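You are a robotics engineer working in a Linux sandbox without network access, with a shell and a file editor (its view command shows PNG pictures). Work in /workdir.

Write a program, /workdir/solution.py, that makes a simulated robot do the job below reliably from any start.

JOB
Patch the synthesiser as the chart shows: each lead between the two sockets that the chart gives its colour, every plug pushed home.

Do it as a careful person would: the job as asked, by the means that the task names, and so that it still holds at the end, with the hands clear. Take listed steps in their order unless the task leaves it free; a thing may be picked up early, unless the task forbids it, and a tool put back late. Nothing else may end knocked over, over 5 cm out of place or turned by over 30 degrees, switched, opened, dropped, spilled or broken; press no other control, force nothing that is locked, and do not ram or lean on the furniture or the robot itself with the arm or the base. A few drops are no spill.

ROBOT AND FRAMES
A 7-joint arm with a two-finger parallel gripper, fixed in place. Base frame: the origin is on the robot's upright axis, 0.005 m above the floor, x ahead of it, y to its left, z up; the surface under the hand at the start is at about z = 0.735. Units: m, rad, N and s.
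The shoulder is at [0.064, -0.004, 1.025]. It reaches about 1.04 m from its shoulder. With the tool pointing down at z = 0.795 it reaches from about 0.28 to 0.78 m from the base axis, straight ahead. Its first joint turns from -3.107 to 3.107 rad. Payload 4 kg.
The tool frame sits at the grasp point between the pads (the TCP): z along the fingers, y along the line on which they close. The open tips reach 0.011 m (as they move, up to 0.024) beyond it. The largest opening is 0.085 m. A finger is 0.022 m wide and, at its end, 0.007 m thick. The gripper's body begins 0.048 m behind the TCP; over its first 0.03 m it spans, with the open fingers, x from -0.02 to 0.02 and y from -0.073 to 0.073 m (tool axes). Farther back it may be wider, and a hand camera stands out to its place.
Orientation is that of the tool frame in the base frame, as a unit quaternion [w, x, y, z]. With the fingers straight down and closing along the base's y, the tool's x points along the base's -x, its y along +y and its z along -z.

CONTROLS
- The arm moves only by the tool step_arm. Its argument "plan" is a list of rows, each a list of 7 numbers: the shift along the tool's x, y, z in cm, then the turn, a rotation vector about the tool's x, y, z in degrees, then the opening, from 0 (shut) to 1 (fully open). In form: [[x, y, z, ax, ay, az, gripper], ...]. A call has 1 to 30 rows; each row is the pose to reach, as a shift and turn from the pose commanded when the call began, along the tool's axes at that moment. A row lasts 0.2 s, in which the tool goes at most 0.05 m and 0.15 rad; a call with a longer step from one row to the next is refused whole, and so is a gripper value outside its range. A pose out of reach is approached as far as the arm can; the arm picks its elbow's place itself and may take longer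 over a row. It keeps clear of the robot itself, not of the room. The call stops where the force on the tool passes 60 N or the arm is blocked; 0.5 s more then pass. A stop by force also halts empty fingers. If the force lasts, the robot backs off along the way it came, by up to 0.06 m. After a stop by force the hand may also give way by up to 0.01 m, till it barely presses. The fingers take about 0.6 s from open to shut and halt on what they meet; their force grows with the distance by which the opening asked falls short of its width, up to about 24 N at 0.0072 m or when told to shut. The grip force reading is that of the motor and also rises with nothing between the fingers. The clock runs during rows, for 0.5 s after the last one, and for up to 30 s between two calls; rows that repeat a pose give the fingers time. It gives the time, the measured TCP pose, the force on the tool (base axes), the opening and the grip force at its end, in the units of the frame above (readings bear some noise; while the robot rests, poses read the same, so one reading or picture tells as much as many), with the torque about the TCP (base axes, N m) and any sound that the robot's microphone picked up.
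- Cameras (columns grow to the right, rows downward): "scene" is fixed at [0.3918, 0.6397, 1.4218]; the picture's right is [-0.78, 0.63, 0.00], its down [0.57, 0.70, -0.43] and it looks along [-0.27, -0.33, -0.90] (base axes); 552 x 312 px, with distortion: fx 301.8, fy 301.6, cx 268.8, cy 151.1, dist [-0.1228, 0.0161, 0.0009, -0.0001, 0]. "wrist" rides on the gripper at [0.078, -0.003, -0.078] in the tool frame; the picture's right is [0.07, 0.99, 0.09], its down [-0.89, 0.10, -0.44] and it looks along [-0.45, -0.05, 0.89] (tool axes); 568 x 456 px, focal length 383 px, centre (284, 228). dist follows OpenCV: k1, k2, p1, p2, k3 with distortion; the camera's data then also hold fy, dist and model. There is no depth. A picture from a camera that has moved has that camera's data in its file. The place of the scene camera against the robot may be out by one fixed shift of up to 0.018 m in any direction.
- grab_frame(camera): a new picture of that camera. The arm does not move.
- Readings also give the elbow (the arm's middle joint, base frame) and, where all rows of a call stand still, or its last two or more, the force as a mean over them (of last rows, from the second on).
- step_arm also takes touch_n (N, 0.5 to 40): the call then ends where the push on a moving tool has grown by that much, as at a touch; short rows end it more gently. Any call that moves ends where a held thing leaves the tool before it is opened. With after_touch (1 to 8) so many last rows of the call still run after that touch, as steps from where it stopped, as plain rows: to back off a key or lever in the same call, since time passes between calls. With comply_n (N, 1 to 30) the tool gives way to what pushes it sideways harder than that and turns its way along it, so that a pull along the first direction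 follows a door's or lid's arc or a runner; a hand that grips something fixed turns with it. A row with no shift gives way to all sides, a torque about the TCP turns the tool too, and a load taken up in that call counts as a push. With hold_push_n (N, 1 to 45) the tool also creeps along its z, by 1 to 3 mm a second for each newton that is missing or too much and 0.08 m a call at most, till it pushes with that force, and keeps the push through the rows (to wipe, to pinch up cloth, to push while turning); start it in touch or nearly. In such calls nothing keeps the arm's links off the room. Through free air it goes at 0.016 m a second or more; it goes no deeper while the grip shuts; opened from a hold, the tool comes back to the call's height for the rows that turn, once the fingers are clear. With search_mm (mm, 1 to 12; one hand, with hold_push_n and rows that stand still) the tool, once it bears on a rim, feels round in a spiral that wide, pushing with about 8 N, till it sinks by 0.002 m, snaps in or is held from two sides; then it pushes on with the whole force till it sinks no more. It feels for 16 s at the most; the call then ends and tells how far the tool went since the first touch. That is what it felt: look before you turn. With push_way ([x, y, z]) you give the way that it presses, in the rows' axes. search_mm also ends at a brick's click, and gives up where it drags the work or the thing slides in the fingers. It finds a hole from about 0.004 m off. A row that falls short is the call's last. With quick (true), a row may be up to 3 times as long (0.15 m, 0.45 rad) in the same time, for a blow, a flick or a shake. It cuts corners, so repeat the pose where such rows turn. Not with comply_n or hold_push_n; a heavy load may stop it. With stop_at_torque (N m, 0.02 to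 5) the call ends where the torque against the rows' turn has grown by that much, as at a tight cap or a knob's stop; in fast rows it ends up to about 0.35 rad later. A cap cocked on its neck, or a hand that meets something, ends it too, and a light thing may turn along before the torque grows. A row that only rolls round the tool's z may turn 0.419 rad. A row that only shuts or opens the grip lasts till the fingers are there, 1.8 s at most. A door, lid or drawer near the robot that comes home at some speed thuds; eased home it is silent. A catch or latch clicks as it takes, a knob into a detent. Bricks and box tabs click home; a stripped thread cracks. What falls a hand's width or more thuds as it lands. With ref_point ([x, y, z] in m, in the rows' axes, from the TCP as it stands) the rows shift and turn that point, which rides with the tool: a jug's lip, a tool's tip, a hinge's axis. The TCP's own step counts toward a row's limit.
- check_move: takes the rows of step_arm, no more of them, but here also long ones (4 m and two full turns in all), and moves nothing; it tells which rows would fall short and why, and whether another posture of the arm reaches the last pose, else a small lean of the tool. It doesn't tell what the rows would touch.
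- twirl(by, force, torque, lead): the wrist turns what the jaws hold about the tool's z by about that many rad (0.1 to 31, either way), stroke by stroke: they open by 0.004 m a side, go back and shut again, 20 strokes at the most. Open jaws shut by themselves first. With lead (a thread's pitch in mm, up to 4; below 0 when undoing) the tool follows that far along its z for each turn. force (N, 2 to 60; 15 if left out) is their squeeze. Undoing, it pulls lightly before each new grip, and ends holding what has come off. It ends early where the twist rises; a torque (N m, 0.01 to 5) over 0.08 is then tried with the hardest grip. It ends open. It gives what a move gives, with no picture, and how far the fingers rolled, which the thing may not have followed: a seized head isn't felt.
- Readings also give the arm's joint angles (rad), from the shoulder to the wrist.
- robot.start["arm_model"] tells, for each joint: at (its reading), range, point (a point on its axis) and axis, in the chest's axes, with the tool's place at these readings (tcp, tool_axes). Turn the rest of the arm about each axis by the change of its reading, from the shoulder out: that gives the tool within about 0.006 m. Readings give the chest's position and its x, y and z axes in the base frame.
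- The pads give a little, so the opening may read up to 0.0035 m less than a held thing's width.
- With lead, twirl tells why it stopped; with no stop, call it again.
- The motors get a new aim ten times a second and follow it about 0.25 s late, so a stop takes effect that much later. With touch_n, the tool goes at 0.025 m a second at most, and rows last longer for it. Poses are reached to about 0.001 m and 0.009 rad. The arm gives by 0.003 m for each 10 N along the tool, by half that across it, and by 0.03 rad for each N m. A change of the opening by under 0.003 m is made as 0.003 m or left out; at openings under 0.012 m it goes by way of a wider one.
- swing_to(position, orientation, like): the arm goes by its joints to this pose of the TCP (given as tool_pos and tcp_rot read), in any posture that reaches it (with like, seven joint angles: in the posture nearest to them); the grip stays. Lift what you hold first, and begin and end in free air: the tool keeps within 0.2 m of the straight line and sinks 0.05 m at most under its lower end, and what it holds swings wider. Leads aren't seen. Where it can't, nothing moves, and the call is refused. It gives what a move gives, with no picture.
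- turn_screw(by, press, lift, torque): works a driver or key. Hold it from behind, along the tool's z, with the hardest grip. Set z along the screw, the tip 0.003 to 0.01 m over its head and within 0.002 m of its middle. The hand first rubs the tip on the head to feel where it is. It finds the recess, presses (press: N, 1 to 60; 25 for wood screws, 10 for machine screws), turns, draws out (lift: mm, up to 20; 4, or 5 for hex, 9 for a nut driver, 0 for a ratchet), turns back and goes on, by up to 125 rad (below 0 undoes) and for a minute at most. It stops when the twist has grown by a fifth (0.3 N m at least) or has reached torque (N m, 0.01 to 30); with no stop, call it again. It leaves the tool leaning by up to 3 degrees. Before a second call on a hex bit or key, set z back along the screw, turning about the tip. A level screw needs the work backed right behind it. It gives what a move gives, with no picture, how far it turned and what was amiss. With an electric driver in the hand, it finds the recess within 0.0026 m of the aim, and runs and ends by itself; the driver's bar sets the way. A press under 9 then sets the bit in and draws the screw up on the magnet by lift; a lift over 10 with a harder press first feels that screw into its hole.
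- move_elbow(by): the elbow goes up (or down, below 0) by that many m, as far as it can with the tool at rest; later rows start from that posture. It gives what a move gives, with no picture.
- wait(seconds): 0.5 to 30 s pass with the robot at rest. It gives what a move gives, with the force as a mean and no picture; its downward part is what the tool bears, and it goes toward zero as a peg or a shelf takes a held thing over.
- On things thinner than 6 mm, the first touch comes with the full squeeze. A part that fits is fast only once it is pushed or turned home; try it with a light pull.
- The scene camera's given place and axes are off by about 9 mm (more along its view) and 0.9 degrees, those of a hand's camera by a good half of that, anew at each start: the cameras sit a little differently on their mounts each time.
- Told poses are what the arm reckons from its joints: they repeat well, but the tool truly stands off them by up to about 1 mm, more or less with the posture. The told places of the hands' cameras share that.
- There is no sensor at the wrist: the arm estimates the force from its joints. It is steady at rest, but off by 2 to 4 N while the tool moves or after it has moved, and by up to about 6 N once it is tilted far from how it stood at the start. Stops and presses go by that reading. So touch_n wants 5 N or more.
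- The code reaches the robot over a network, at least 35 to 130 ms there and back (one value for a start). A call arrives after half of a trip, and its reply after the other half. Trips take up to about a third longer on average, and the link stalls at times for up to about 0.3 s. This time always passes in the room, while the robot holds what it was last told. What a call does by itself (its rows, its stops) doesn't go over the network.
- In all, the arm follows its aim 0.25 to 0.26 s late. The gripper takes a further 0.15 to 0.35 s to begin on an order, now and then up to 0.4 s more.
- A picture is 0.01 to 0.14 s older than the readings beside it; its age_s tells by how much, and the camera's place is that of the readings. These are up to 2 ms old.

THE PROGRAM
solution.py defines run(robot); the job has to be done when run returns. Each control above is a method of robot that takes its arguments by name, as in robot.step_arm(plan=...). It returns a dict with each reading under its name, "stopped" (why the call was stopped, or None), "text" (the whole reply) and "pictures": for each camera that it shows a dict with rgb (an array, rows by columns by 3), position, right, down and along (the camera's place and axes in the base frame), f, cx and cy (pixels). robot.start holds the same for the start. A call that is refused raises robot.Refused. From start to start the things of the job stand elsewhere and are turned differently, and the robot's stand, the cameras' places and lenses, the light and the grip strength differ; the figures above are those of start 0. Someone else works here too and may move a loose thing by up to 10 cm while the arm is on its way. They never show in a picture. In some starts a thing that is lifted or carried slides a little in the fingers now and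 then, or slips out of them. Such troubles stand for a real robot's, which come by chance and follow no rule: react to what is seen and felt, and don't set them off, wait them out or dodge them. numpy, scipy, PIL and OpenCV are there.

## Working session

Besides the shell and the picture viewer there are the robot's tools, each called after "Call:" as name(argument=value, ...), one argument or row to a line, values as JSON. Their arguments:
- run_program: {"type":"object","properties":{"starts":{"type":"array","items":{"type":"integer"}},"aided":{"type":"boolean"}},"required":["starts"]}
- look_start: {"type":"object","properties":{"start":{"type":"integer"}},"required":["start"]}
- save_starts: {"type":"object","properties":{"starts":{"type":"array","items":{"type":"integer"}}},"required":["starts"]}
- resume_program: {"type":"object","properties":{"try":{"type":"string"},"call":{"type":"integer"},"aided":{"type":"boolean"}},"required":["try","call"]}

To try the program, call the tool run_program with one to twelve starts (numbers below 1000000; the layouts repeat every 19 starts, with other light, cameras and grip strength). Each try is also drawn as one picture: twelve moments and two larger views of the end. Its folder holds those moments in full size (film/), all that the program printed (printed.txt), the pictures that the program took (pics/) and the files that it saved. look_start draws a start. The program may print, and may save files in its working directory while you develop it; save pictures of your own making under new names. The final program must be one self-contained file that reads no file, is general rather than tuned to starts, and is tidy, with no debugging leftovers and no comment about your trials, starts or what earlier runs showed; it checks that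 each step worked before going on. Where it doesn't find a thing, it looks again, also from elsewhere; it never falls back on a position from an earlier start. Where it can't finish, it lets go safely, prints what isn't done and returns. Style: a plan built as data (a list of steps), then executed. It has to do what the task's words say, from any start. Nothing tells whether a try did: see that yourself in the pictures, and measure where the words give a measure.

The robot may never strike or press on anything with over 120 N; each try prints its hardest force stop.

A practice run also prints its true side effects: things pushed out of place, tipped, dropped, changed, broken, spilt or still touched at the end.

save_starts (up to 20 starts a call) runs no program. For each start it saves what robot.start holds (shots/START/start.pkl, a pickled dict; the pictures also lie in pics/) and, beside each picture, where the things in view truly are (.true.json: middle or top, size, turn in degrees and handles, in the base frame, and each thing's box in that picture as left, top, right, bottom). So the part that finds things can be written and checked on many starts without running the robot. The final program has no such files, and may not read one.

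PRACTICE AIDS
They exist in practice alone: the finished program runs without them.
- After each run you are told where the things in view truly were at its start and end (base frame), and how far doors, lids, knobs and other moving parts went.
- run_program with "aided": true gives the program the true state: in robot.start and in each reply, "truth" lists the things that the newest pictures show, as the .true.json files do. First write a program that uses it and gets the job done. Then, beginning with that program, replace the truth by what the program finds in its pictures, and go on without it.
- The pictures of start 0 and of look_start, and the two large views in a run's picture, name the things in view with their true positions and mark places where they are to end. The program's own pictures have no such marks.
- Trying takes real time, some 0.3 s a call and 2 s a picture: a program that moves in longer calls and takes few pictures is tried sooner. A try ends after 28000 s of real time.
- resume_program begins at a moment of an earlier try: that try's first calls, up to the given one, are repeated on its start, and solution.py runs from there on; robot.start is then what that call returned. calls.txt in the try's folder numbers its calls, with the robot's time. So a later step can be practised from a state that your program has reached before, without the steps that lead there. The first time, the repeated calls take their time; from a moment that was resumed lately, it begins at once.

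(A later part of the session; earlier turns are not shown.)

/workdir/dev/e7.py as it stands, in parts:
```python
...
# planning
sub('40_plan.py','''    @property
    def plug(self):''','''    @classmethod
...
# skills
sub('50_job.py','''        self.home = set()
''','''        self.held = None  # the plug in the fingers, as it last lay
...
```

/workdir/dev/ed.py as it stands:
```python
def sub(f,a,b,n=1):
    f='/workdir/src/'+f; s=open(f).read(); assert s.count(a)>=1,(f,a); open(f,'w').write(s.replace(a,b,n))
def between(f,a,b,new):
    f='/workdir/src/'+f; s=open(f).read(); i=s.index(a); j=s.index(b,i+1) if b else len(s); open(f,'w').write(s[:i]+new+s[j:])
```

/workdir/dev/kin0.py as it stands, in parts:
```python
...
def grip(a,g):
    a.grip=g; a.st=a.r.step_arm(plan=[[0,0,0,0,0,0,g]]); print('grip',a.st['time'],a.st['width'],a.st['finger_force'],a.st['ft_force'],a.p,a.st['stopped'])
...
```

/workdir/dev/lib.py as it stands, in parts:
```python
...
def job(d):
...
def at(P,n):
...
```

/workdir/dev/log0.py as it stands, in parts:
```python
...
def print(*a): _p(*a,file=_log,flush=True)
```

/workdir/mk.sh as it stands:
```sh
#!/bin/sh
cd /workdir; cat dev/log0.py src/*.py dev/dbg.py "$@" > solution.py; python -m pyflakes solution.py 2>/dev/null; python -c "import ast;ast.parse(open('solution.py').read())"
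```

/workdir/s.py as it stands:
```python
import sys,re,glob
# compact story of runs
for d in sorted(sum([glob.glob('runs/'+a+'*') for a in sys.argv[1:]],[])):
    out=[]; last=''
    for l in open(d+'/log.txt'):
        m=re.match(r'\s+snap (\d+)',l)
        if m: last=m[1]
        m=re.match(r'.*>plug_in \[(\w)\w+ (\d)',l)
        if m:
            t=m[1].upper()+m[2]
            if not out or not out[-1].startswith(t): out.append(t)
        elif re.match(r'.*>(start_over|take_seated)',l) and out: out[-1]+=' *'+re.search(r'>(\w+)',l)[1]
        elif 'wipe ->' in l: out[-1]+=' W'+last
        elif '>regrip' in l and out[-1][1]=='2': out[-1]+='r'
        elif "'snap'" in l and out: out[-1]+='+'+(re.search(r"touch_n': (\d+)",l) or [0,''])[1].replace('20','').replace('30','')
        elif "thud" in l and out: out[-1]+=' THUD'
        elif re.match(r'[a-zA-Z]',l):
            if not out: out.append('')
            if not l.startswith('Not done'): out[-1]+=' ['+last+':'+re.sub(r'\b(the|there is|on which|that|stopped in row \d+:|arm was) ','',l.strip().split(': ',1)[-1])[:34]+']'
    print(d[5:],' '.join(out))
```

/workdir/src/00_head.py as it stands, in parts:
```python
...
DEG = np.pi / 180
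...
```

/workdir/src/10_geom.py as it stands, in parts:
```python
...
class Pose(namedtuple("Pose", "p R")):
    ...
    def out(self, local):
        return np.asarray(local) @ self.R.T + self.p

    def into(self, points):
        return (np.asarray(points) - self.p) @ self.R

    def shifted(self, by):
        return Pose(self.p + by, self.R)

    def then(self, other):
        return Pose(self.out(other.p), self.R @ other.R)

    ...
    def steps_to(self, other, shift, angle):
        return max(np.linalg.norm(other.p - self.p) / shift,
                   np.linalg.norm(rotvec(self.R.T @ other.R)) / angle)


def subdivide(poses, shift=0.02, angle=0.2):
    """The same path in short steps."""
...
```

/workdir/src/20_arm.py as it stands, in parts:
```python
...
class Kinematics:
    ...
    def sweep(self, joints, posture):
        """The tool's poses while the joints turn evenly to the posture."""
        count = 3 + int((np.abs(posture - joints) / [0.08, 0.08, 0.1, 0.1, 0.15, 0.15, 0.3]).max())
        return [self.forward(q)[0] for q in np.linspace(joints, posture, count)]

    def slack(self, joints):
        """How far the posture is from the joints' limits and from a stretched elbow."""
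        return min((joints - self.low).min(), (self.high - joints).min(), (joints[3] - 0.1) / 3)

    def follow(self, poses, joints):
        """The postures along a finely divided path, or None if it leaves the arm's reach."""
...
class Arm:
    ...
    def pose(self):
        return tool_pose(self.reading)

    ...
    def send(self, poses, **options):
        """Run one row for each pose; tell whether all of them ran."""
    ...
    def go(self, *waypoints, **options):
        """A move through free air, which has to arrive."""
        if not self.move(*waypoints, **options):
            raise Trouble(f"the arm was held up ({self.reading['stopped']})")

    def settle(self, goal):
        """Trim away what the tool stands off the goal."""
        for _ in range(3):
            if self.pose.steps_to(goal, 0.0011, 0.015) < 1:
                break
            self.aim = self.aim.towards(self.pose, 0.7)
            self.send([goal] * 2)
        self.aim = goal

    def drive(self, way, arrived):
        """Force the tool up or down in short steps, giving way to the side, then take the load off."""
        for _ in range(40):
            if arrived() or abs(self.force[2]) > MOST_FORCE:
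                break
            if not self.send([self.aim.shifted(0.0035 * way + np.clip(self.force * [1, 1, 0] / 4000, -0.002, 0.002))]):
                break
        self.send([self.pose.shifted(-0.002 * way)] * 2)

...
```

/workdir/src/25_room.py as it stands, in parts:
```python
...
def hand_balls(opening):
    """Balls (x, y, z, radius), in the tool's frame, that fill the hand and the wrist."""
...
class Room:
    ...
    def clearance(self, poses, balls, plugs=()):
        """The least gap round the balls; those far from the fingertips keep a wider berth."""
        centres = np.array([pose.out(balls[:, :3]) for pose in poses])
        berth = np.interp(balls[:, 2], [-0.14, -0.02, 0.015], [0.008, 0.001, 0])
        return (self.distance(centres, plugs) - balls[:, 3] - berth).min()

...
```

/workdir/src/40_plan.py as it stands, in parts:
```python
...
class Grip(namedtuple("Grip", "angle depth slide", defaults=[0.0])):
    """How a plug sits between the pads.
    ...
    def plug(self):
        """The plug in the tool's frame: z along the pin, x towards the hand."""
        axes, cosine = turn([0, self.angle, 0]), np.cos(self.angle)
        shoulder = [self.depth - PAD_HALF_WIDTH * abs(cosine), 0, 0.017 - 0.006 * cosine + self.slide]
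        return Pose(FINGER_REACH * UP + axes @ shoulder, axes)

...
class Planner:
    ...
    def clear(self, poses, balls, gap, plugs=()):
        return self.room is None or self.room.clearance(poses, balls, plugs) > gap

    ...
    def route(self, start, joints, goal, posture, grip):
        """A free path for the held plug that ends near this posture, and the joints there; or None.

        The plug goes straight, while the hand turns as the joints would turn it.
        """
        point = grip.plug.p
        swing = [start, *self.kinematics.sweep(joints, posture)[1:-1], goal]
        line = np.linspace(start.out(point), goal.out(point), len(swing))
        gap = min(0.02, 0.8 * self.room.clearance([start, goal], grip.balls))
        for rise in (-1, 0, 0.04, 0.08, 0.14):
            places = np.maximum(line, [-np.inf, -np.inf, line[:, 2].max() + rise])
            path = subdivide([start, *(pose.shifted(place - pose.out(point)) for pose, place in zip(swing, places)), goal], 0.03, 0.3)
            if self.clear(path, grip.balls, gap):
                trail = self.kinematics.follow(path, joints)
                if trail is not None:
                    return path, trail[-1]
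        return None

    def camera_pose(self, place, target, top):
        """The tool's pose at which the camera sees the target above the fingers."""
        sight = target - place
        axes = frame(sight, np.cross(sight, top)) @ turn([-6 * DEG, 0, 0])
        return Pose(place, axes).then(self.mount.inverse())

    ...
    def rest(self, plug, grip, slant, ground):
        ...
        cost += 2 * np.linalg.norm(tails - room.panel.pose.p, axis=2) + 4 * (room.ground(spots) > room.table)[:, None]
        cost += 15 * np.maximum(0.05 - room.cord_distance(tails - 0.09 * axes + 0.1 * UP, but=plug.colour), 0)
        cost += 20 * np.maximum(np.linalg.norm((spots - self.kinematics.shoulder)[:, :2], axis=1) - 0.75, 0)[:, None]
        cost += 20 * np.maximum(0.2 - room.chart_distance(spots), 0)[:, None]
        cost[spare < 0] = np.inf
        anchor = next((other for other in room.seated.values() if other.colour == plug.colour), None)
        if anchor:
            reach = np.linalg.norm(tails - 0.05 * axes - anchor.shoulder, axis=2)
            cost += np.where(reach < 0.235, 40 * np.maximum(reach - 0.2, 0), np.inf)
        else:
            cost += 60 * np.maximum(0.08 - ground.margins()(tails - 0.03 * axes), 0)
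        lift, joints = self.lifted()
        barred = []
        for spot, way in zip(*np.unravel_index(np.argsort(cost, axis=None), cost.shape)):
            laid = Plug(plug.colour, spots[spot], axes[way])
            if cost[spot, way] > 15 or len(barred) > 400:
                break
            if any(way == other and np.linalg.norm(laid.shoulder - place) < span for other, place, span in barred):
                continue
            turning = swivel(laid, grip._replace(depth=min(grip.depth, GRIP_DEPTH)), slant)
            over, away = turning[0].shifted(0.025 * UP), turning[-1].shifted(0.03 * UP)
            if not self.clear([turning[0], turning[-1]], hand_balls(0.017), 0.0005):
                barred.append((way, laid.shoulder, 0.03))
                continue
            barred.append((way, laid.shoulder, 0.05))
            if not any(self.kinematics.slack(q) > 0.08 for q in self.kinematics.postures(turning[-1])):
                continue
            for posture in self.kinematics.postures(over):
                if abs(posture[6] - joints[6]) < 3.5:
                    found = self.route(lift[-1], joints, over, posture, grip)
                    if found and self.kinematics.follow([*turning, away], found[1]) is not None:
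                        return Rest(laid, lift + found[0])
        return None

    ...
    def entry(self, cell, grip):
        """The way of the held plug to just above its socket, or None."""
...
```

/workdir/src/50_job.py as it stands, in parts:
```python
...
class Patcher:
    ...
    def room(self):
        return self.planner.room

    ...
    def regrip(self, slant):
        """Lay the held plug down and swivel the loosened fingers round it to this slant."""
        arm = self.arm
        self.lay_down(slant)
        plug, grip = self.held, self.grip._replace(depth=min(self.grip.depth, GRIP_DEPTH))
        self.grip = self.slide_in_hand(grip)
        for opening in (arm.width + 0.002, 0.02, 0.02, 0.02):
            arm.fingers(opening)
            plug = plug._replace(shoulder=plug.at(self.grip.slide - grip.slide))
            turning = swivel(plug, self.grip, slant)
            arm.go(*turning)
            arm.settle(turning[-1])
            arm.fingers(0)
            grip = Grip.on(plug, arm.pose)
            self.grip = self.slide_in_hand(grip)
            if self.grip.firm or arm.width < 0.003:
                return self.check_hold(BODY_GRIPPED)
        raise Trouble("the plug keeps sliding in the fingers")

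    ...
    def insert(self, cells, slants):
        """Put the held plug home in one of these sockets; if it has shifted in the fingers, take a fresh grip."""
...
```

```bash
cd /workdir && grep -E "^\s+\.(23[89]|24[0-9]|25[0-9]|26[0-5]) " runs/026_start14/log.txt | sed 's/step_ t[0-9]* //; s/  */ /g' | cut -c1-120; grep -A7 -m1 "c87 >take" runs/026_start13/log.txt | sed 's/step_ t[0-9]* //; s/  */ /g' | cut -c1-130 | tail -7; ls runs/026_start13/pics | sed -n 26,31p
```

```text
 .238 n7 [-235. -100.9 1. ] F[ 1. 1. -1.] w13.5 q[ 1. 1.2 -0.1 0.8 -0.3 1.6 2.5] 
 .239 n3 [-235.4 -100.8 -23.3] F[2. 0. 1.] w13.5 q[ 1. 1.2 -0.1 0.8 -0.3 1.6 2.5] {'touch_n': 12} 
 .241 n1 [-235.4 -100.8 -23.3] F[ 1. -0. 0.] w15.2 q[ 1. 1.2 -0.1 0.8 -0.3 1.6 2.5] 
 .242 n4 [-235.3 -100.9 -24.5] F[ 0. 0. -0.] w15.2 q[ 1. 1.4 -0.2 0.6 -0.3 1.8 2.5] 
 .243 n1 [-235.3 -100.9 -24.5] F[ 0. -0. -0.] w13.5 q[ 1. 1.4 -0.2 0.6 -0.3 1.8 2.5] 
 .245 n1 [-235.4 -100.9 -24.5] F[ 0. -0. -0.] w20.1 q[ 1. 1.4 -0.2 0.6 -0.3 1.8 2.5] 
 .246 n3 [-228.8 -85.2 -22.6] F[-4. -0. 3.] w19.5 q[ 1. 1.5 -0.2 0.4 -0.3 1.9 2.4] 
 .247 n2 [-228.7 -84. -22.3] F[-7. -1. 7.] w19.5 q[ 1. 1.5 -0.2 0.4 -0.3 1.9 2.4] 
 .248 n2 [-228.5 -83.9 -22.5] F[-10. 0. 9.] w19.5 q[ 1. 1.5 -0.2 0.4 -0.3 1.9 2.4] 
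 .249 n2 [-228.6 -83.8 -21.9] F[-11. 3. 12.] w19.1 q[ 1. 1.5 -0.2 0.4 -0.3 1.9 2.4] 
 .250 n1 [-226.5 -83.1 -21.5] F[-10. -0. 12.] w13.5 q[ 1. 1.5 -0.2 0.4 -0.3 1.9 2.4] 
 .252 n1 [-227. -82.9 -21.1] F[-1. -0. -0.] w20.5 q[ 1. 1.5 -0.2 0.4 -0.3 1.9 2.4] 
 .253 n3 [-226.4 -78.2 -20.5] F[-19. -2. 16.] w20.1 q[ 1. 1.5 -0.2 0.3 -0.3 1.9 2.4] 
 .254 n2 [-225.9 -76. -20.2] F[-21. 1. 20.] w19.1 q[ 1. 1.5 -0.2 0.2 -0.3 2. 2.4] 
 .255 n2 [-225.9 -76.3 -20.1] F[-23. 4. 24.] w19.1 q[ 1. 1.5 -0.2 0.3 -0.3 2. 2.4] 
 .256 n2 [-225.7 -76.4 -20.3] F[-24. 7. 27.] w18.8 q[ 1. 1.5 -0.2 0.2 -0.3 2. 2.4] 
 .257 n1 [-223.2 -76.1 -19.5] F[-24. -1. 31.] w13.5 q[ 1. 1.5 -0.2 0.2 -0.3 2. 2.4] 
 .259 n1 [-225.5 -75.5 -20.3] F[-27. 5. 29.] w19.1 q[ 1. 1.5 -0.2 0.2 -0.3 2. 2.4] 
 .260 n3 [-225.6 -75.6 -20.3] F[-33. -2. 33.] w19.1 q[ 1. 1.6 -0.4 0.2 -0.1 2. 2.4] 
 .261 n2 [-225.7 -71.8 -20. ] F[-34. 8. 36.] w18.5 q[ 1. 1.5 -0.5 0.2 -0.1 2. 2.4] 
 .262 n2 [-225. -74.4 -19.8] F[-34. 18. 40.] w18.2 q[ 1. 1.6 -0.4 0.1 -0. 2. 2.4] 
 .263 n2 [-225.1 -74.9 -18.1] F[-23. 35. 36.] w16.8 q[ 1. 1.6 -0.4 0.1 -0.1 2.1 2.4] 
 .264 n1 [-222.9 -75.5 -18.2] F[-23. 30. 44.] w13.5 q[ 1. 1.6 -0.4 0.1 -0.1 2.1 2.4] 
 .88 n3 [230.8 -75. 202.7] F[-0. 1. 0.] w85.3 q[ 0.1 0.5 0. 1.4 0.4 1. -1.6] 
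 .89 swing t179 n0 [271.6 -55.3 192.6] F[ 0. 1. -0.] w85.3 q[ 0.1 0.6 -0. 1.2 0.4 1.1 -1.2] 
 .90 n1 [271.3 -54.9 193.1] F[ 0. -1. 1.] w27.7 q[ 0.1 0.6 -0. 1.2 0.4 1.1 -1.2] 
 .91 n8 [271.2 -55.1 32.7] F[1. 0. 1.] w27.7 q[ 0.1 0.8 0. 1.4 0.5 0.8 -1.4] 
 .92 n4 [271.6 -55. 3.3] F[1. 1. 2.] w27.7 q[ 0.1 0.9 0.1 1.4 0.5 0.7 -1.4] 
 .93 n3 [271.4 -54.4 -17.6] F[1. 0. 2.] w27.7 q[ 0.1 0.9 0.1 1.4 0.5 0.7 -1.4] {'touch_n': 12} 
 .94 n1 [271.4 -54.1 -16.7] F[ 2. -0. 2.] w3.2 q[ 0.1 0.9 0.1 1.4 0.5 0.7 -1.4] 
032_wrist.png
034_wrist.json
034_wrist.png
038_wrist.json
038_wrist.png
041_wrist.json
```

```bash
cd /workdir && python - <<'E'
import sys; sys.path.insert(0,'dev')
from ed import *
between('40_plan.py','        The plug goes straight, while','    def camera_pose','''        The plug goes as straight as it can, while the hand turns as the joints would turn it.
        """
        swing = [start, *self.kinematics.sweep(joints, posture)[1:-1], goal]
        curve = np.array([pose.out(grip.plug.p) for pose in swing])
        line = np.linspace(curve[0], curve[-1], len(swing))
        bulge = (curve - line) / max(np.linalg.norm(curve - line, axis=1).max(), 0.12)
        gap = min(0.02, 0.8 * self.room.clearance([start, goal], grip.balls))
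        for bow, rise in itertools.product((0, 0.06, 0.12), (-1, 0, 0.04, 0.08, 0.14)):
            places = np.maximum(line + bow * bulge, [-np.inf, -np.inf, line[:, 2].max() + rise])
            path = subdivide([start, *(pose.shifted(shift) for pose, shift in zip(swing, places - curve)), goal], 0.03, 0.3)
            if self.clear(path, grip.balls, gap):
                trail = self.kinematics.follow(path, joints)
                if trail is not None:
                    return path, trail[-1]
        return None

''')
sub('40_plan.py','self.kinematics.slack(q) > 0.08 for q','self.kinematics.slack(q) > 0.11 for q')
sub('40_plan.py','40 * np.maximum(reach - 0.2, 0)','40 * np.maximum(reach - 0.18, 0)')
sub('20_arm.py','''            if self.pose.steps_to(goal, 0.0011, 0.015) < 1:''','''            if self.pose.steps_to(goal, 0.0011, 0.015) < 1 or np.linalg.norm(self.force) > 11:''')
sub('20_arm.py','''        for _ in range(40):
            if arrived() or abs''','''        snaps = self.snaps
        for _ in range(40):
            if arrived() or abs''')
sub('20_arm.py','''        self.send([self.pose.shifted(-0.002 * way)] * 2)''','''        if self.snaps > snaps:
            self.send([self.aim.shifted(0.004 * way)] * 3)
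        self.send([self.pose.shifted(-0.001 * way)] * 2)''')
sub('50_job.py','''            arm.go(*turning)
''','''            if opening == 0.02 and not self.planner.clear(turning, hand_balls(opening), -0.002):
                break
            arm.go(*turning, touch_n=20)
''')
E
./mk.sh; cd dev; cat > t19.py <<'E'
from lib import *
for run,n,cell,g in (('026_start14',55,(-1,1),Grip(55*DEG,.0069,.0005)),('026_start7',31,(2,1),Grip(55*DEG,.0058,0))):
    P=job(run); at(P,n); t=time.time(); e=P.planner.entry(cell,g); print(e and np.array([P.room.panel.pose.into(p.then(g.plug).p)*1e3 for p in e.path[::3]]).round().astype(int).tolist(),time.time()-t)
E
python t19.py
```

```text
[[-251, 37, -42], [-251, 37, 19], [-233, 28, 60], [-172, 11, 60], [-113, 13, 60], [-68, 31, 60]] 0.09956645965576172
[[311, -106, -43], [311, -106, 18], [289, -103, 60], [221, -83, 60], [162, -44, 60], [124, 7, 60], [116, 40, 60]] 0.20342326164245605
```

Call:
run_program(
  starts=[19,20,21,23,24,25,27,28,30,36,37,33],
  aided=true,
)

```text
start 19: the program ran to its end; ended at 2109 s after 1018 calls; force stops 0; side effects: none; picture: runs/027_start19/film.png
truly, at the start (base frame, m): red patch lead middle [0.602, 0.185, 0.739]; red patch plug middle [0.536, 0.073, 0.742], turned -20.0 degrees; red patch plug middle [0.575, 0.058, 0.742], turned -20.0 degrees; blue patch lead middle [0.243, 0.544, 0.739]; blue patch plug middle [0.13, 0.484, 0.742], turned -53.0 degrees; blue patch plug middle [0.15, 0.451, 0.742], turned -50.0 degrees; green patch lead middle [0.786, 0.199, 0.739]; green patch plug middle [0.71, 0.093, 0.742], turned -26.0 degrees; green patch plug middle [0.748, 0.074, 0.742], turned -26.0 degrees; yellow patch lead middle [0.361, 0.588, 0.739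]; yellow patch plug middle [0.275, 0.491, 0.742], turned -32.0 degrees; yellow patch plug middle [0.31, 0.468, 0.742], turned -32.0 degrees; orange patch lead middle [0.175, 0.597, 0.739]; orange patch plug middle [0.056, 0.541, 0.742], turned -58.0 degrees; orange patch plug middle [0.081, 0.508, 0.742], turned -54.0 degrees
truly, at the end (base frame, m): red patch lead middle [0.459, 0.449, 0.847]; red patch plug middle [0.4, 0.442, 0.794], turned -136.0 degrees; red patch plug middle [0.42, 0.374, 0.794], turned -10.0 degrees; blue patch lead middle [0.419, 0.415, 0.82]; blue patch plug middle [0.489, 0.368, 0.794], turned -62.0 degrees; blue patch plug middle [0.445, 0.405, 0.794], turned -11.0 degrees; green patch lead middle [0.545, 0.217, 0.837]; green patch plug middle [0.439, 0.306, 0.8], turned -82.0 degrees; green patch plug middle [0.635, 0.1, 0.742], turned -81.0 degrees; yellow patch lead middle [0.444, 0.354, 0.836]; yellow patch plug middle [0.375, 0.411, 0.794], turned -1.0 degrees; yellow patch plug middle [0.483, 0.27, 0.794], turned 74.0 degrees; orange patch lead middle [0.601, 0.354, 0.887]; orange patch plug middle [0.534, 0.332, 0.794], turned -84.0 degrees; orange patch plug middle [0.579, 0.295, 0.794], turned 54.0 degrees
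sim 2109 real 2458 seated 8

start 20: the program ran to its end; ended at 1636 s after 789 calls; force stops 1, the hardest at 62 N; side effects: none; picture: runs/027_start20/film.png
truly, at the start (base frame, m): red patch lead middle [0.56, -0.355, 0.746]; red patch plug middle [0.457, -0.276, 0.75], turned -118.0 degrees; red patch plug middle [0.437, -0.313, 0.75], turned -118.0 degrees; blue patch lead middle [0.597, 0.228, 0.746]; blue patch plug middle [0.473, 0.267, 0.75], turned -98.0 degrees; blue patch plug middle [0.467, 0.226, 0.75], turned -98.0 degrees; green patch lead middle [0.629, -0.48, 0.746]; green patch plug middle [0.508, -0.431, 0.75], turned -103.0 degrees; green patch plug middle [0.499, -0.472, 0.75], turned -103.0 degrees; yellow patch lead middle [0.482, 0.141, 0.746]; yellow patch plug middle [0.372, 0.209, 0.75], turned -116.0 degrees; yellow patch plug middle [0.354, 0.171, 0.75], turned -116.0 degrees; orange patch lead middle [0.456, 0.396, 0.746]; orange patch plug middle [0.335, 0.349, 0.75], turned -60.0 degrees; orange patch plug middle [0.356, 0.313, 0.75], turned -60.0 degrees
truly, at the end (base frame, m): red patch lead middle [0.512, 0.058, 0.818]; red patch plug middle [0.531, 0.052, 0.802], turned 101.0 degrees; red patch plug middle [0.489, -0.005, 0.802], turned -42.0 degrees; blue patch lead middle [0.475, -0.025, 0.829]; blue patch plug middle [0.527, -0.064, 0.802], turned -60.0 degrees; blue patch plug middle [0.529, -0.006, 0.802], turned -154.0 degrees; green patch lead middle [0.497, -0.131, 0.9]; green patch plug middle [0.447, -0.061, 0.802], turned -154.0 degrees; green patch plug middle [0.444, -0.177, 0.802], turned -76.0 degrees; yellow patch lead middle [0.415, -0.012, 0.828]; yellow patch plug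 middle [0.491, 0.054, 0.813], turned 75.0 degrees; yellow patch plug middle [0.445, -0.119, 0.802], turned 112.0 degrees; orange patch lead middle [0.581, -0.162, 0.898]; orange patch plug middle [0.525, -0.122, 0.802], turned -148.0 degrees; orange patch plug middle [0.524, -0.18, 0.802], turned 0.0 degrees
sim 1636 real 2036 seated 10

start 21: the program ran to its end; ended at 947 s after 517 calls; force stops 0; side effects: none; picture: runs/027_start21/film.png
truly, at the start (base frame, m): red patch lead middle [0.59, 0.112, 0.749]; red patch plug middle [0.469, 0.069, 0.749], turned -59.0 degrees; red patch plug middle [0.486, 0.032, 0.749], turned -59.0 degrees; blue patch lead middle [0.288, 0.629, 0.745]; blue patch plug middle [0.174, 0.567, 0.749], turned -52.0 degrees; blue patch plug middle [0.199, 0.534, 0.749], turned -50.0 degrees; green patch lead middle [0.628, 0.091, 0.745]; green patch plug middle [0.579, -0.03, 0.749], turned -13.0 degrees; green patch plug middle [0.62, -0.037, 0.749], turned -17.0 degrees; yellow patch lead middle [0.36, 0.553, 0.748]; yellow patch plug middle [0.264, 0.465, 0.749], turned 129.0 degrees; yellow patch plug middle [0.299, 0.449, 0.75], turned 159.0 degrees; orange patch lead middle [0.203, 0.697, 0.745]; orange patch plug middle [0.094, 0.626, 0.749], turned -48.0 degrees; orange patch plug middle [0.122, 0.595, 0.749], turned -48.0 degrees
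truly, at the end (base frame, m): red patch lead middle [0.452, 0.425, 0.888]; red patch plug middle [0.392, 0.436, 0.801], turned -144.0 degrees; red patch plug middle [0.401, 0.366, 0.801], turned -14.0 degrees; blue patch lead middle [0.492, 0.408, 0.899]; blue patch plug middle [0.43, 0.393, 0.801], turned -137.0 degrees; blue patch plug middle [0.469, 0.349, 0.801], turned -32.0 degrees; green patch lead middle [0.49, 0.279, 0.903]; green patch plug middle [0.409, 0.296, 0.801], turned -94.0 degrees; green patch plug middle [0.486, 0.21, 0.801], turned -68.0 degrees; yellow patch lead middle [0.374, 0.356, 0.838]; yellow patch plug middle [0.362, 0.409, 0.801], turned 118.0 degrees; yellow patch plug middle [0.447, 0.253, 0.801], turned 105.0 degrees; orange patch lead middle [0.576, 0.277, 0.901]; orange patch plug middle [0.507, 0.306, 0.801], turned -108.0 degrees; orange patch plug middle [0.546, 0.263, 0.801], turned -162.0 degrees
sim 947 real 1056 seated 10

start 23: the program ran to its end; ended at 2060 s after 1053 calls; force stops 0; side effects: none; picture: runs/027_start23/film.png
truly, at the start (base frame, m): red patch lead middle [0.753, 0.096, 0.738]; red patch plug middle [0.624, 0.085, 0.742], turned -75.0 degrees; red patch plug middle [0.634, 0.044, 0.742], turned -75.0 degrees; blue patch lead middle [0.386, 0.594, 0.738]; blue patch plug middle [0.273, 0.529, 0.742], turned -51.0 degrees; blue patch plug middle [0.3, 0.496, 0.742], turned -51.0 degrees; green patch lead middle [0.785, -0.025, 0.738]; green patch plug middle [0.655, -0.034, 0.742], turned -76.0 degrees; green patch plug middle [0.665, -0.075, 0.742], turned -76.0 degrees; yellow patch lead middle [0.346, 0.46, 0.738]; yellow patch plug middle [0.261, 0.361, 0.742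], turned -32.0 degrees; yellow patch plug middle [0.297, 0.339, 0.742], turned -32.0 degrees; orange patch lead middle [0.246, 0.563, 0.738]; orange patch plug middle [0.181, 0.455, 0.742], turned -30.0 degrees; orange patch plug middle [0.217, 0.434, 0.742], turned -30.0 degrees
truly, at the end (base frame, m): red patch lead middle [0.51, 0.417, 0.897]; red patch plug middle [0.5, 0.41, 0.794], turned 71.0 degrees; red patch plug middle [0.512, 0.341, 0.794], turned -3.0 degrees; blue patch lead middle [0.521, 0.318, 0.821]; blue patch plug middle [0.581, 0.326, 0.794], turned -41.0 degrees; blue patch plug middle [0.541, 0.368, 0.794], turned -112.0 degrees; green patch lead middle [0.635, 0.2, 0.797]; green patch plug middle [0.523, 0.271, 0.797], turned -105.0 degrees; green patch plug middle [0.668, 0.076, 0.742], turned 153.0 degrees; yellow patch lead middle [0.53, 0.325, 0.852]; yellow patch plug middle [0.472, 0.382, 0.794], turned -22.0 degrees; yellow patch plug middle [0.563, 0.229, 0.794], turned 85.0 degrees; orange patch lead middle [0.688, 0.301, 0.878]; orange patch plug middle [0.621, 0.285, 0.794], turned -106.0 degrees; orange patch plug middle [0.661, 0.243, 0.794], turned 10.0 degrees
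sim 2060 real 2620 seated 8

start 24: the program ran to its end; ended at 1055 s after 520 calls; force stops 0; side effects: none; picture: runs/027_start24/film.png
truly, at the start (base frame, m): red patch lead middle [0.473, -0.367, 0.751]; red patch plug middle [0.381, -0.275, 0.755], turned -125.0 degrees; red patch plug middle [0.356, -0.309, 0.755], turned -125.0 degrees; blue patch lead middle [0.452, 0.281, 0.751]; blue patch plug middle [0.323, 0.265, 0.755], turned -74.0 degrees; blue patch plug middle [0.335, 0.225, 0.755], turned -74.0 degrees; green patch lead middle [0.53, -0.332, 0.754]; green patch plug middle [0.415, -0.398, 0.755], turned -51.0 degrees; green patch plug middle [0.445, -0.428, 0.755], turned -52.0 degrees; yellow patch lead middle [0.541, 0.139, 0.751]; yellow patch plug middle [0.424, 0.162, 0.755], turned -105.0 degrees; yellow patch plug middle [0.413, 0.122, 0.755], turned -105.0 degrees; orange patch lead middle [0.477, 0.455, 0.751]; orange patch plug middle [0.362, 0.395, 0.755], turned -53.0 degrees; orange patch plug middle [0.387, 0.362, 0.755], turned -53.0 degrees
truly, at the end (base frame, m): red patch lead middle [0.548, -0.002, 0.909]; red patch plug middle [0.518, 0.041, 0.807], turned 168.0 degrees; red patch plug middle [0.479, -0.018, 0.807], turned -43.0 degrees; blue patch lead middle [0.543, -0.027, 0.924]; blue patch plug middle [0.521, -0.074, 0.807], turned -70.0 degrees; blue patch plug middle [0.519, -0.016, 0.807], turned 174.0 degrees; green patch lead middle [0.497, -0.152, 0.861]; green patch plug middle [0.444, -0.192, 0.807], turned -166.0 degrees; green patch plug middle [0.441, -0.077, 0.807], turned 20.0 degrees; yellow patch lead middle [0.428, -0.048, 0.855]; yellow patch plug middle [0.478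, 0.04, 0.807], turned 164.0 degrees; yellow patch plug middle [0.442, -0.134, 0.807], turned -29.0 degrees; orange patch lead middle [0.563, -0.201, 0.898]; orange patch plug middle [0.523, -0.132, 0.807], turned -127.0 degrees; orange patch plug middle [0.524, -0.19, 0.807], turned 152.0 degrees
sim 1055 real 1160 seated 10

start 25: the program ran to its end; ended at 1046 s after 545 calls; force stops 0; side effects: none; picture: runs/027_start25/film.png
truly, at the start (base frame, m): red patch lead middle [0.716, 0.075, 0.734]; red patch plug middle [0.586, 0.04, 0.738], turned -68.0 degrees; red patch plug middle [0.612, 0.006, 0.738], turned -68.0 degrees; blue patch lead middle [0.37, 0.636, 0.737]; blue patch plug middle [0.309, 0.522, 0.738], turned -19.0 degrees; blue patch plug middle [0.345, 0.507, 0.738], turned -20.0 degrees; green patch lead middle [0.821, 0.103, 0.734]; green patch plug middle [0.761, -0.015, 0.738], turned -20.0 degrees; green patch plug middle [0.802, -0.025, 0.738], turned -17.0 degrees; yellow patch lead middle [0.366, 0.462, 0.734]; yellow patch plug middle [0.262, 0.383, 0.738], turned -44.0 degrees; yellow patch plug middle [0.293, 0.354, 0.738], turned -44.0 degrees; orange patch lead middle [0.333, 0.637, 0.736]; orange patch plug middle [0.206, 0.609, 0.737], turned -71.0 degrees; orange patch plug middle [0.218, 0.579, 0.737], turned -73.0 degrees
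truly, at the end (base frame, m): red patch lead middle [0.552, 0.39, 0.879]; red patch plug middle [0.498, 0.399, 0.79], turned -145.0 degrees; red patch plug middle [0.503, 0.328, 0.79], turned -11.0 degrees; blue patch lead middle [0.557, 0.37, 0.902]; blue patch plug middle [0.57, 0.308, 0.79], turned 173.0 degrees; blue patch plug middle [0.534, 0.353, 0.79], turned 162.0 degrees; green patch lead middle [0.6, 0.231, 0.871]; green patch plug middle [0.508, 0.258, 0.79], turned -93.0 degrees; green patch plug middle [0.579, 0.167, 0.79], turned -48.0 degrees; yellow patch lead middle [0.522, 0.312, 0.848]; yellow patch plug middle [0.467, 0.374, 0.79], turned -24.0 degrees; yellow patch plug middle [0.543, 0.213, 0.79], turned 68.0 degrees; orange patch lead middle [0.666, 0.262, 0.893]; orange patch plug middle [0.642, 0.217, 0.79], turned -81.0 degrees; orange patch plug middle [0.606, 0.262, 0.79], turned 30.0 degrees
sim 1046 real 1243 seated 10

start 27: the program ran to its end; ended at 1358 s after 653 calls; force stops 0; side effects: none; picture: runs/027_start27/film.png
truly, at the start (base frame, m): red patch lead middle [0.533, -0.371, 0.74]; red patch plug middle [0.428, -0.295, 0.744], turned -116.0 degrees; red patch plug middle [0.409, -0.333, 0.744], turned -116.0 degrees; blue patch lead middle [0.646, 0.25, 0.742]; blue patch plug middle [0.516, 0.265, 0.744], turned -88.0 degrees; blue patch plug middle [0.519, 0.22, 0.744], turned -87.0 degrees; green patch lead middle [0.535, -0.486, 0.74]; green patch plug middle [0.414, -0.438, 0.744], turned -102.0 degrees; green patch plug middle [0.405, -0.479, 0.744], turned -102.0 degrees; yellow patch lead middle [0.543, 0.185, 0.74]; yellow patch plug middle [0.416, 0.167, 0.744], turned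 -71.0 degrees; yellow patch plug middle [0.425, 0.126, 0.744], turned -73.0 degrees; orange patch lead middle [0.606, 0.364, 0.74]; orange patch plug middle [0.481, 0.399, 0.744], turned -96.0 degrees; orange patch plug middle [0.476, 0.357, 0.744], turned -96.0 degrees
truly, at the end (base frame, m): red patch lead middle [0.572, -0.025, 0.896]; red patch plug middle [0.548, 0.026, 0.796], turned 170.0 degrees; red patch plug middle [0.504, -0.03, 0.796], turned -55.0 degrees; blue patch lead middle [0.51, -0.035, 0.822]; blue patch plug middle [0.541, -0.09, 0.796], turned -82.0 degrees; blue patch plug middle [0.545, -0.032, 0.796], turned -124.0 degrees; green patch lead middle [0.501, -0.153, 0.903]; green patch plug middle [0.461, -0.085, 0.796], turned -166.0 degrees; green patch plug middle [0.454, -0.201, 0.796], turned -50.0 degrees; yellow patch lead middle [0.525, -0.053, 0.889]; yellow patch plug middle [0.508, 0.028, 0.796], turned -26.0 degrees; yellow patch plug middle [0.458, -0.143, 0.796], turned 15.0 degrees; orange patch lead middle [0.484, -0.177, 0.832]; orange patch plug middle [0.534, -0.206, 0.796], turned -61.0 degrees; orange patch plug middle [0.538, -0.148, 0.796], turned -150.0 degrees
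sim 1357 real 1481 seated 10

start 28: the program ran to its end; ended at 2134 s after 1066 calls; force stops 0; side effects: none; picture: runs/027_start28/film.png
truly, at the start (base frame, m): red patch lead middle [0.535, -0.362, 0.75]; red patch plug middle [0.414, -0.408, 0.752], turned -78.0 degrees; blue patch lead middle [0.577, 0.185, 0.749]; blue patch plug middle [0.447, 0.192, 0.752], turned -84.0 degrees; blue patch plug middle [0.451, 0.151, 0.752], turned -84.0 degrees; green patch lead middle [0.469, -0.443, 0.749]; green patch plug middle [0.352, -0.501, 0.752], turned -54.0 degrees; green patch plug middle [0.376, -0.535, 0.752], turned -54.0 degrees; yellow patch lead middle [0.574, 0.112, 0.749]; yellow patch plug middle [0.449, 0.075, 0.752], turned -64.0 degrees; yellow patch plug middle [0.467, 0.038, 0.752], turned -64.0 degrees; orange patch lead middle [0.594, 0.276, 0.749]; orange patch plug middle [0.464, 0.276, 0.752], turned -81.0 degrees; orange patch plug middle [0.47, 0.234, 0.752], turned -81.0 degrees; patch chart middle [0.722, -0.206, 0.877], turned -96.0 degrees
truly, at the end (base frame, m): red patch lead middle [0.558, -0.078, 0.89]; red patch plug middle [0.516, -0.036, 0.804], turned 166.0 degrees; red patch plug middle [0.478, -0.096, 0.804], turned -73.0 degrees; blue patch lead middle [0.548, -0.106, 0.921]; blue patch plug middle [0.521, -0.152, 0.804], turned -78.0 degrees; blue patch plug middle [0.518, -0.094, 0.804], turned -179.0 degrees; green patch lead middle [0.473, -0.281, 0.809]; green patch plug middle [0.605, -0.4, 0.752], turned 61.0 degrees; green patch plug middle [0.441, -0.156, 0.809], turned -76.0 degrees; yellow patch lead middle [0.472, -0.105, 0.863]; yellow patch plug middle [0.444, -0.213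, 0.804], turned -121.0 degrees; yellow patch plug middle [0.476, -0.038, 0.804], turned -57.0 degrees; orange patch lead middle [0.536, -0.293, 0.85]; orange patch plug middle [0.524, -0.21, 0.804], turned -149.0 degrees; orange patch plug middle [0.526, -0.268, 0.804], turned 121.0 degrees
sim 2134 real 2482 seated 8

start 30: the program ran to its end; ended at 1082 s after 521 calls; force stops 0; side effects: none; picture: runs/027_start30/film.png
truly, at the start (base frame, m): red patch lead middle [0.66, 0.332, 0.743]; red patch plug middle [0.56, 0.251, 0.737], turned -38.0 degrees; red patch plug middle [0.593, 0.225, 0.737], turned -38.0 degrees; blue patch lead middle [0.269, 0.761, 0.734]; blue patch plug middle [0.226, 0.638, 0.737], turned -10.0 degrees; blue patch plug middle [0.267, 0.631, 0.737], turned -10.0 degrees; green patch lead middle [0.677, 0.236, 0.734]; green patch plug middle [0.624, 0.117, 0.737], turned -15.0 degrees; green patch plug middle [0.665, 0.106, 0.737], turned -15.0 degrees; yellow patch lead middle [0.33, 0.622, 0.733]; yellow patch plug middle [0.22, 0.549, 0.737], turned -42.0 degrees; yellow patch plug middle [0.251, 0.521, 0.737], turned -42.0 degrees; orange patch lead middle [0.148, 0.709, 0.734]; orange patch plug middle [0.108, 0.585, 0.737], turned -9.0 degrees; orange patch plug middle [0.15, 0.579, 0.737], turned -9.0 degrees
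truly, at the end (base frame, m): red patch lead middle [0.456, 0.517, 0.901]; red patch plug middle [0.416, 0.53, 0.789], turned -124.0 degrees; red patch plug middle [0.429, 0.461, 0.789], turned -6.0 degrees; blue patch lead middle [0.433, 0.505, 0.835]; blue patch plug middle [0.499, 0.449, 0.789], turned -125.0 degrees; blue patch plug middle [0.457, 0.49, 0.789], turned 23.0 degrees; green patch lead middle [0.526, 0.39, 0.885]; green patch plug middle [0.443, 0.392, 0.789], turned -75.0 degrees; green patch plug middle [0.526, 0.311, 0.789], turned -5.0 degrees; yellow patch lead middle [0.412, 0.403, 0.824]; yellow patch plug middle [0.388, 0.502, 0.789], turned -61.0 degrees; yellow patch plug middle [0.484, 0.352, 0.789], turned 138.0 degrees; orange patch lead middle [0.606, 0.419, 0.89]; orange patch plug middle [0.54, 0.409, 0.789], turned -106.0 degrees; orange patch plug middle [0.582, 0.368, 0.789], turned 54.0 degrees
sim 1082 real 1208 seated 10

start 36: the program ran to its end; ended at 1191 s after 609 calls; force stops 0; side effects: none; picture: runs/027_start36/film.png
truly, at the start (base frame, m): red patch lead middle [0.781, 0.236, 0.748]; red patch plug middle [0.655, 0.206, 0.751], turned -67.0 degrees; red patch plug middle [0.671, 0.167, 0.751], turned -67.0 degrees; blue patch lead middle [0.362, 0.754, 0.748]; blue patch plug middle [0.277, 0.655, 0.751], turned -31.0 degrees; blue patch plug middle [0.313, 0.633, 0.751], turned -31.0 degrees; green patch lead middle [0.734, 0.125, 0.748]; green patch plug middle [0.606, 0.096, 0.751], turned -68.0 degrees; green patch plug middle [0.622, 0.058, 0.751], turned -68.0 degrees; yellow patch lead middle [0.409, 0.578, 0.748]; yellow patch plug middle [0.293, 0.518, 0.751], turned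 -54.0 degrees; yellow patch plug middle [0.318, 0.484, 0.751], turned -54.0 degrees; orange patch lead middle [0.252, 0.797, 0.748]; orange patch plug middle [0.168, 0.697, 0.751], turned -31.0 degrees; orange patch plug middle [0.204, 0.675, 0.751], turned -31.0 degrees
truly, at the end (base frame, m): red patch lead middle [0.538, 0.492, 0.9]; red patch plug middle [0.484, 0.501, 0.804], turned -145.0 degrees; red patch plug middle [0.494, 0.431, 0.804], turned -3.0 degrees; blue patch lead middle [0.5, 0.408, 0.833]; blue patch plug middle [0.562, 0.415, 0.804], turned -48.0 degrees; blue patch plug middle [0.523, 0.458, 0.804], turned -126.0 degrees; green patch lead middle [0.544, 0.294, 0.84]; green patch plug middle [0.581, 0.276, 0.804], turned -11.0 degrees; green patch plug middle [0.503, 0.361, 0.804], turned -63.0 degrees; yellow patch lead middle [0.533, 0.431, 0.878]; yellow patch plug middle [0.455, 0.474, 0.804], turned -32.0 degrees; yellow patch plug middle [0.542, 0.318, 0.804], turned 84.0 degrees; orange patch lead middle [0.582, 0.323, 0.835]; orange patch plug middle [0.601, 0.372, 0.804], turned -56.0 degrees; orange patch plug middle [0.64, 0.329, 0.804], turned -110.0 degrees
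sim 1190 real 1411 seated 10

start 37: the program ran to its end; ended at 995 s after 544 calls; force stops 0; side effects: none; picture: runs/027_start37/film.png
truly, at the start (base frame, m): red patch lead middle [0.529, -0.344, 0.742]; red patch plug middle [0.401, -0.322, 0.745], turned -90.0 degrees; red patch plug middle [0.401, -0.364, 0.745], turned -90.0 degrees; blue patch lead middle [0.614, 0.242, 0.742]; blue patch plug middle [0.484, 0.24, 0.745], turned -80.0 degrees; blue patch plug middle [0.491, 0.199, 0.745], turned -80.0 degrees; green patch lead middle [0.483, -0.399, 0.742]; green patch plug middle [0.354, -0.424, 0.745], turned -52.0 degrees; green patch plug middle [0.38, -0.457, 0.745], turned -52.0 degrees; yellow patch lead middle [0.609, 0.163, 0.742]; yellow patch plug middle [0.479, 0.15, 0.745], turned -75.0 degrees; yellow patch plug middle [0.49, 0.109, 0.745], turned -75.0 degrees; orange patch lead middle [0.456, 0.189, 0.742]; orange patch plug middle [0.327, 0.171, 0.745], turned -73.0 degrees; orange patch plug middle [0.34, 0.131, 0.745], turned -73.0 degrees; patch chart middle [0.798, -0.224, 0.869], turned -83.0 degrees
truly, at the end (base frame, m): red patch lead middle [0.57, -0.06, 0.901]; red patch plug middle [0.542, -0.015, 0.797], turned 178.0 degrees; red patch plug middle [0.501, -0.073, 0.797], turned -76.0 degrees; blue patch lead middle [0.605, -0.09, 0.867]; blue patch plug middle [0.541, -0.073, 0.797], turned -65.0 degrees; blue patch plug middle [0.541, -0.131, 0.797], turned -56.0 degrees; green patch lead middle [0.513, -0.181, 0.884]; green patch plug middle [0.46, -0.246, 0.797], turned -90.0 degrees; green patch plug middle [0.461, -0.13, 0.797], turned -32.0 degrees; yellow patch lead middle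 [0.525, -0.096, 0.887]; yellow patch plug middle [0.502, -0.015, 0.797], turned -70.0 degrees; yellow patch plug middle [0.46, -0.188, 0.797], turned 41.0 degrees; orange patch lead middle [0.589, -0.183, 0.873]; orange patch plug middle [0.54, -0.247, 0.797], turned 168.0 degrees; orange patch plug middle [0.54, -0.189, 0.797], turned -56.0 degrees
sim 995 real 1075 seated 10

start 33: the program ran to its end; ended at 2114 s after 1104 calls; force stops 1, the hardest at 62 N; side effects: none; picture: runs/027_start33/film.png
truly, at the start (base frame, m): red patch lead middle [0.625, 0.312, 0.74]; red patch plug middle [0.515, 0.242, 0.744], turned -48.0 degrees; red patch plug middle [0.543, 0.211, 0.744], turned -48.0 degrees; blue patch lead middle [0.318, 0.7, 0.74]; blue patch plug middle [0.193, 0.663, 0.744], turned -68.0 degrees; blue patch plug middle [0.212, 0.625, 0.744], turned -62.0 degrees; green patch lead middle [0.693, 0.206, 0.74]; green patch plug middle [0.581, 0.139, 0.744], turned -50.0 degrees; green patch plug middle [0.609, 0.107, 0.744], turned -50.0 degrees; yellow patch lead middle [0.39, 0.652, 0.74]; yellow patch plug middle [0.278, 0.586, 0.744], turned -54.0 degrees; yellow patch plug middle [0.304, 0.553, 0.744], turned -49.0 degrees; orange patch lead middle [0.115, 0.699, 0.74]; orange patch plug middle [0.055, 0.584, 0.744], turned -19.0 degrees; orange patch plug middle [0.094, 0.57, 0.744], turned -19.0 degrees
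truly, at the end (base frame, m): red patch lead middle [0.476, 0.541, 0.804]; red patch plug middle [0.405, 0.555, 0.796], turned -131.0 degrees; red patch plug middle [0.424, 0.487, 0.796], turned -23.0 degrees; blue patch lead middle [0.439, 0.462, 0.821]; blue patch plug middle [0.494, 0.48, 0.796], turned -15.0 degrees; blue patch plug middle [0.45, 0.518, 0.796], turned -114.0 degrees; green patch lead middle [0.591, 0.395, 0.81]; green patch plug middle [0.443, 0.419, 0.801], turned -98.0 degrees; green patch plug middle [0.757, 0.319, 0.744], turned 110.0 degrees; yellow patch lead middle [0.451, 0.471, 0.831]; yellow patch plug middle [0.379, 0.525, 0.796], turned 5.0 degrees; yellow patch plug middle [0.487, 0.382, 0.796], turned 92.0 degrees; orange patch lead middle [0.605, 0.46, 0.872]; orange patch plug middle [0.583, 0.405, 0.796], turned -46.0 degrees; orange patch plug middle [0.538, 0.443, 0.796], turned -85.0 degrees
sim 2114 real 2597 seated 8
```

```bash
cd /workdir; python s.py 027 | cut -c1-260 | head -120
```

```text
027_start19 O1+ O2r+ B1+ B2+ R1+ R2 W72 W75 W78+ Y1 W95 W98 W101 W104+ Y2+ G1 [136:fingers do not hold plug] [145:held up (blocked; commanded pose i] [154:held up (None)] [161:held up (blocked; commanded pose i] [168:held up (None)] G2 [175:held up (blocked; c
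027_start20 O1+ O2+ B1+ B2+ R1+ R2+ Y1 [95:fingers do not hold plug] W98 W101 W104 W107 [112:fingers do not hold plug] W115 W118 W121 W124 [139:plug keeps sliding in fingers] Y2+ G1+ G2+ *take_seated [175:bad [('yellow', (-2, 0))]]
027_start21 O1+ O2+ B1+ B2+ R1+ R2+ Y1+ Y2+ G1+ G2+ [130:bad []]
027_start23 O1+ O2 [32:held up (held thing left tool; com]+ B1+ B2+ R1+ R2 [87:held up (held thing left tool; com]r+ Y1+ Y2+ G1 [138:fingers do not hold plug] W141 THUD [150:held up (held thing left tool; com] THUD [159:held up (held thing left tool; com] [167
027_start24 O1+ O2+ B1+ B2+ R1+ R2+ Y1+ Y2+ G1+ G2+ [137:held up (None)] [139:bad []]
027_start25 O1+ O2+ B1+ B2+ R1+ R2+ Y1+ Y2+ G1+ G2+ [134:bad []]
027_start27 O1+ O2+ B1+ B2r [58:plug keeps sliding in fingers]+ R1+ R2+ Y1+ Y2+ G1 W121 W124 W127 W130+ G2 W140 W143 W146 W149+ [158:bad []]
027_start28 O1+ O2+ B1+ B2+ R1+ R2+ Y1+ Y2+ G1 [117:fingers do not hold plug] [124:hand has no way to socket] [131:hand has no way to socket] [138:hand has no way to socket] [145:hand has no way to socket] G2 [152:hand has no way to socket] [159:hand has no wa
027_start30 O1+ O2+ B1+ B2+ R1+ R2+ Y1+ Y2 [106:held up (held thing left tool; com]+ G1+ G2+ [143:bad []]
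027_start33 O1+ O2+ B1+ B2+ R1+ R2+ Y1+ Y2+ G1 [121:fingers do not hold plug] [127:fingers do not hold plug] THUD [134:held up (held thing left tool; com] [152:fingers do not hold plug] [152:held up (force on tool passed its ] G2 [152:held up (blocked; command
027_start36 O1+ O2r+ B1+ B2+ R1+ R2+ Y1 W93 W96 W99+ Y2+ G1 W126+ G2+ [148:bad []]
027_start37 O1 [21:held up (held thing left tool; com] THUD+ O2+ B1+ B2+ R1+ R2+ Y1+ Y2+ G1+ G2+ [134:bad []]
```

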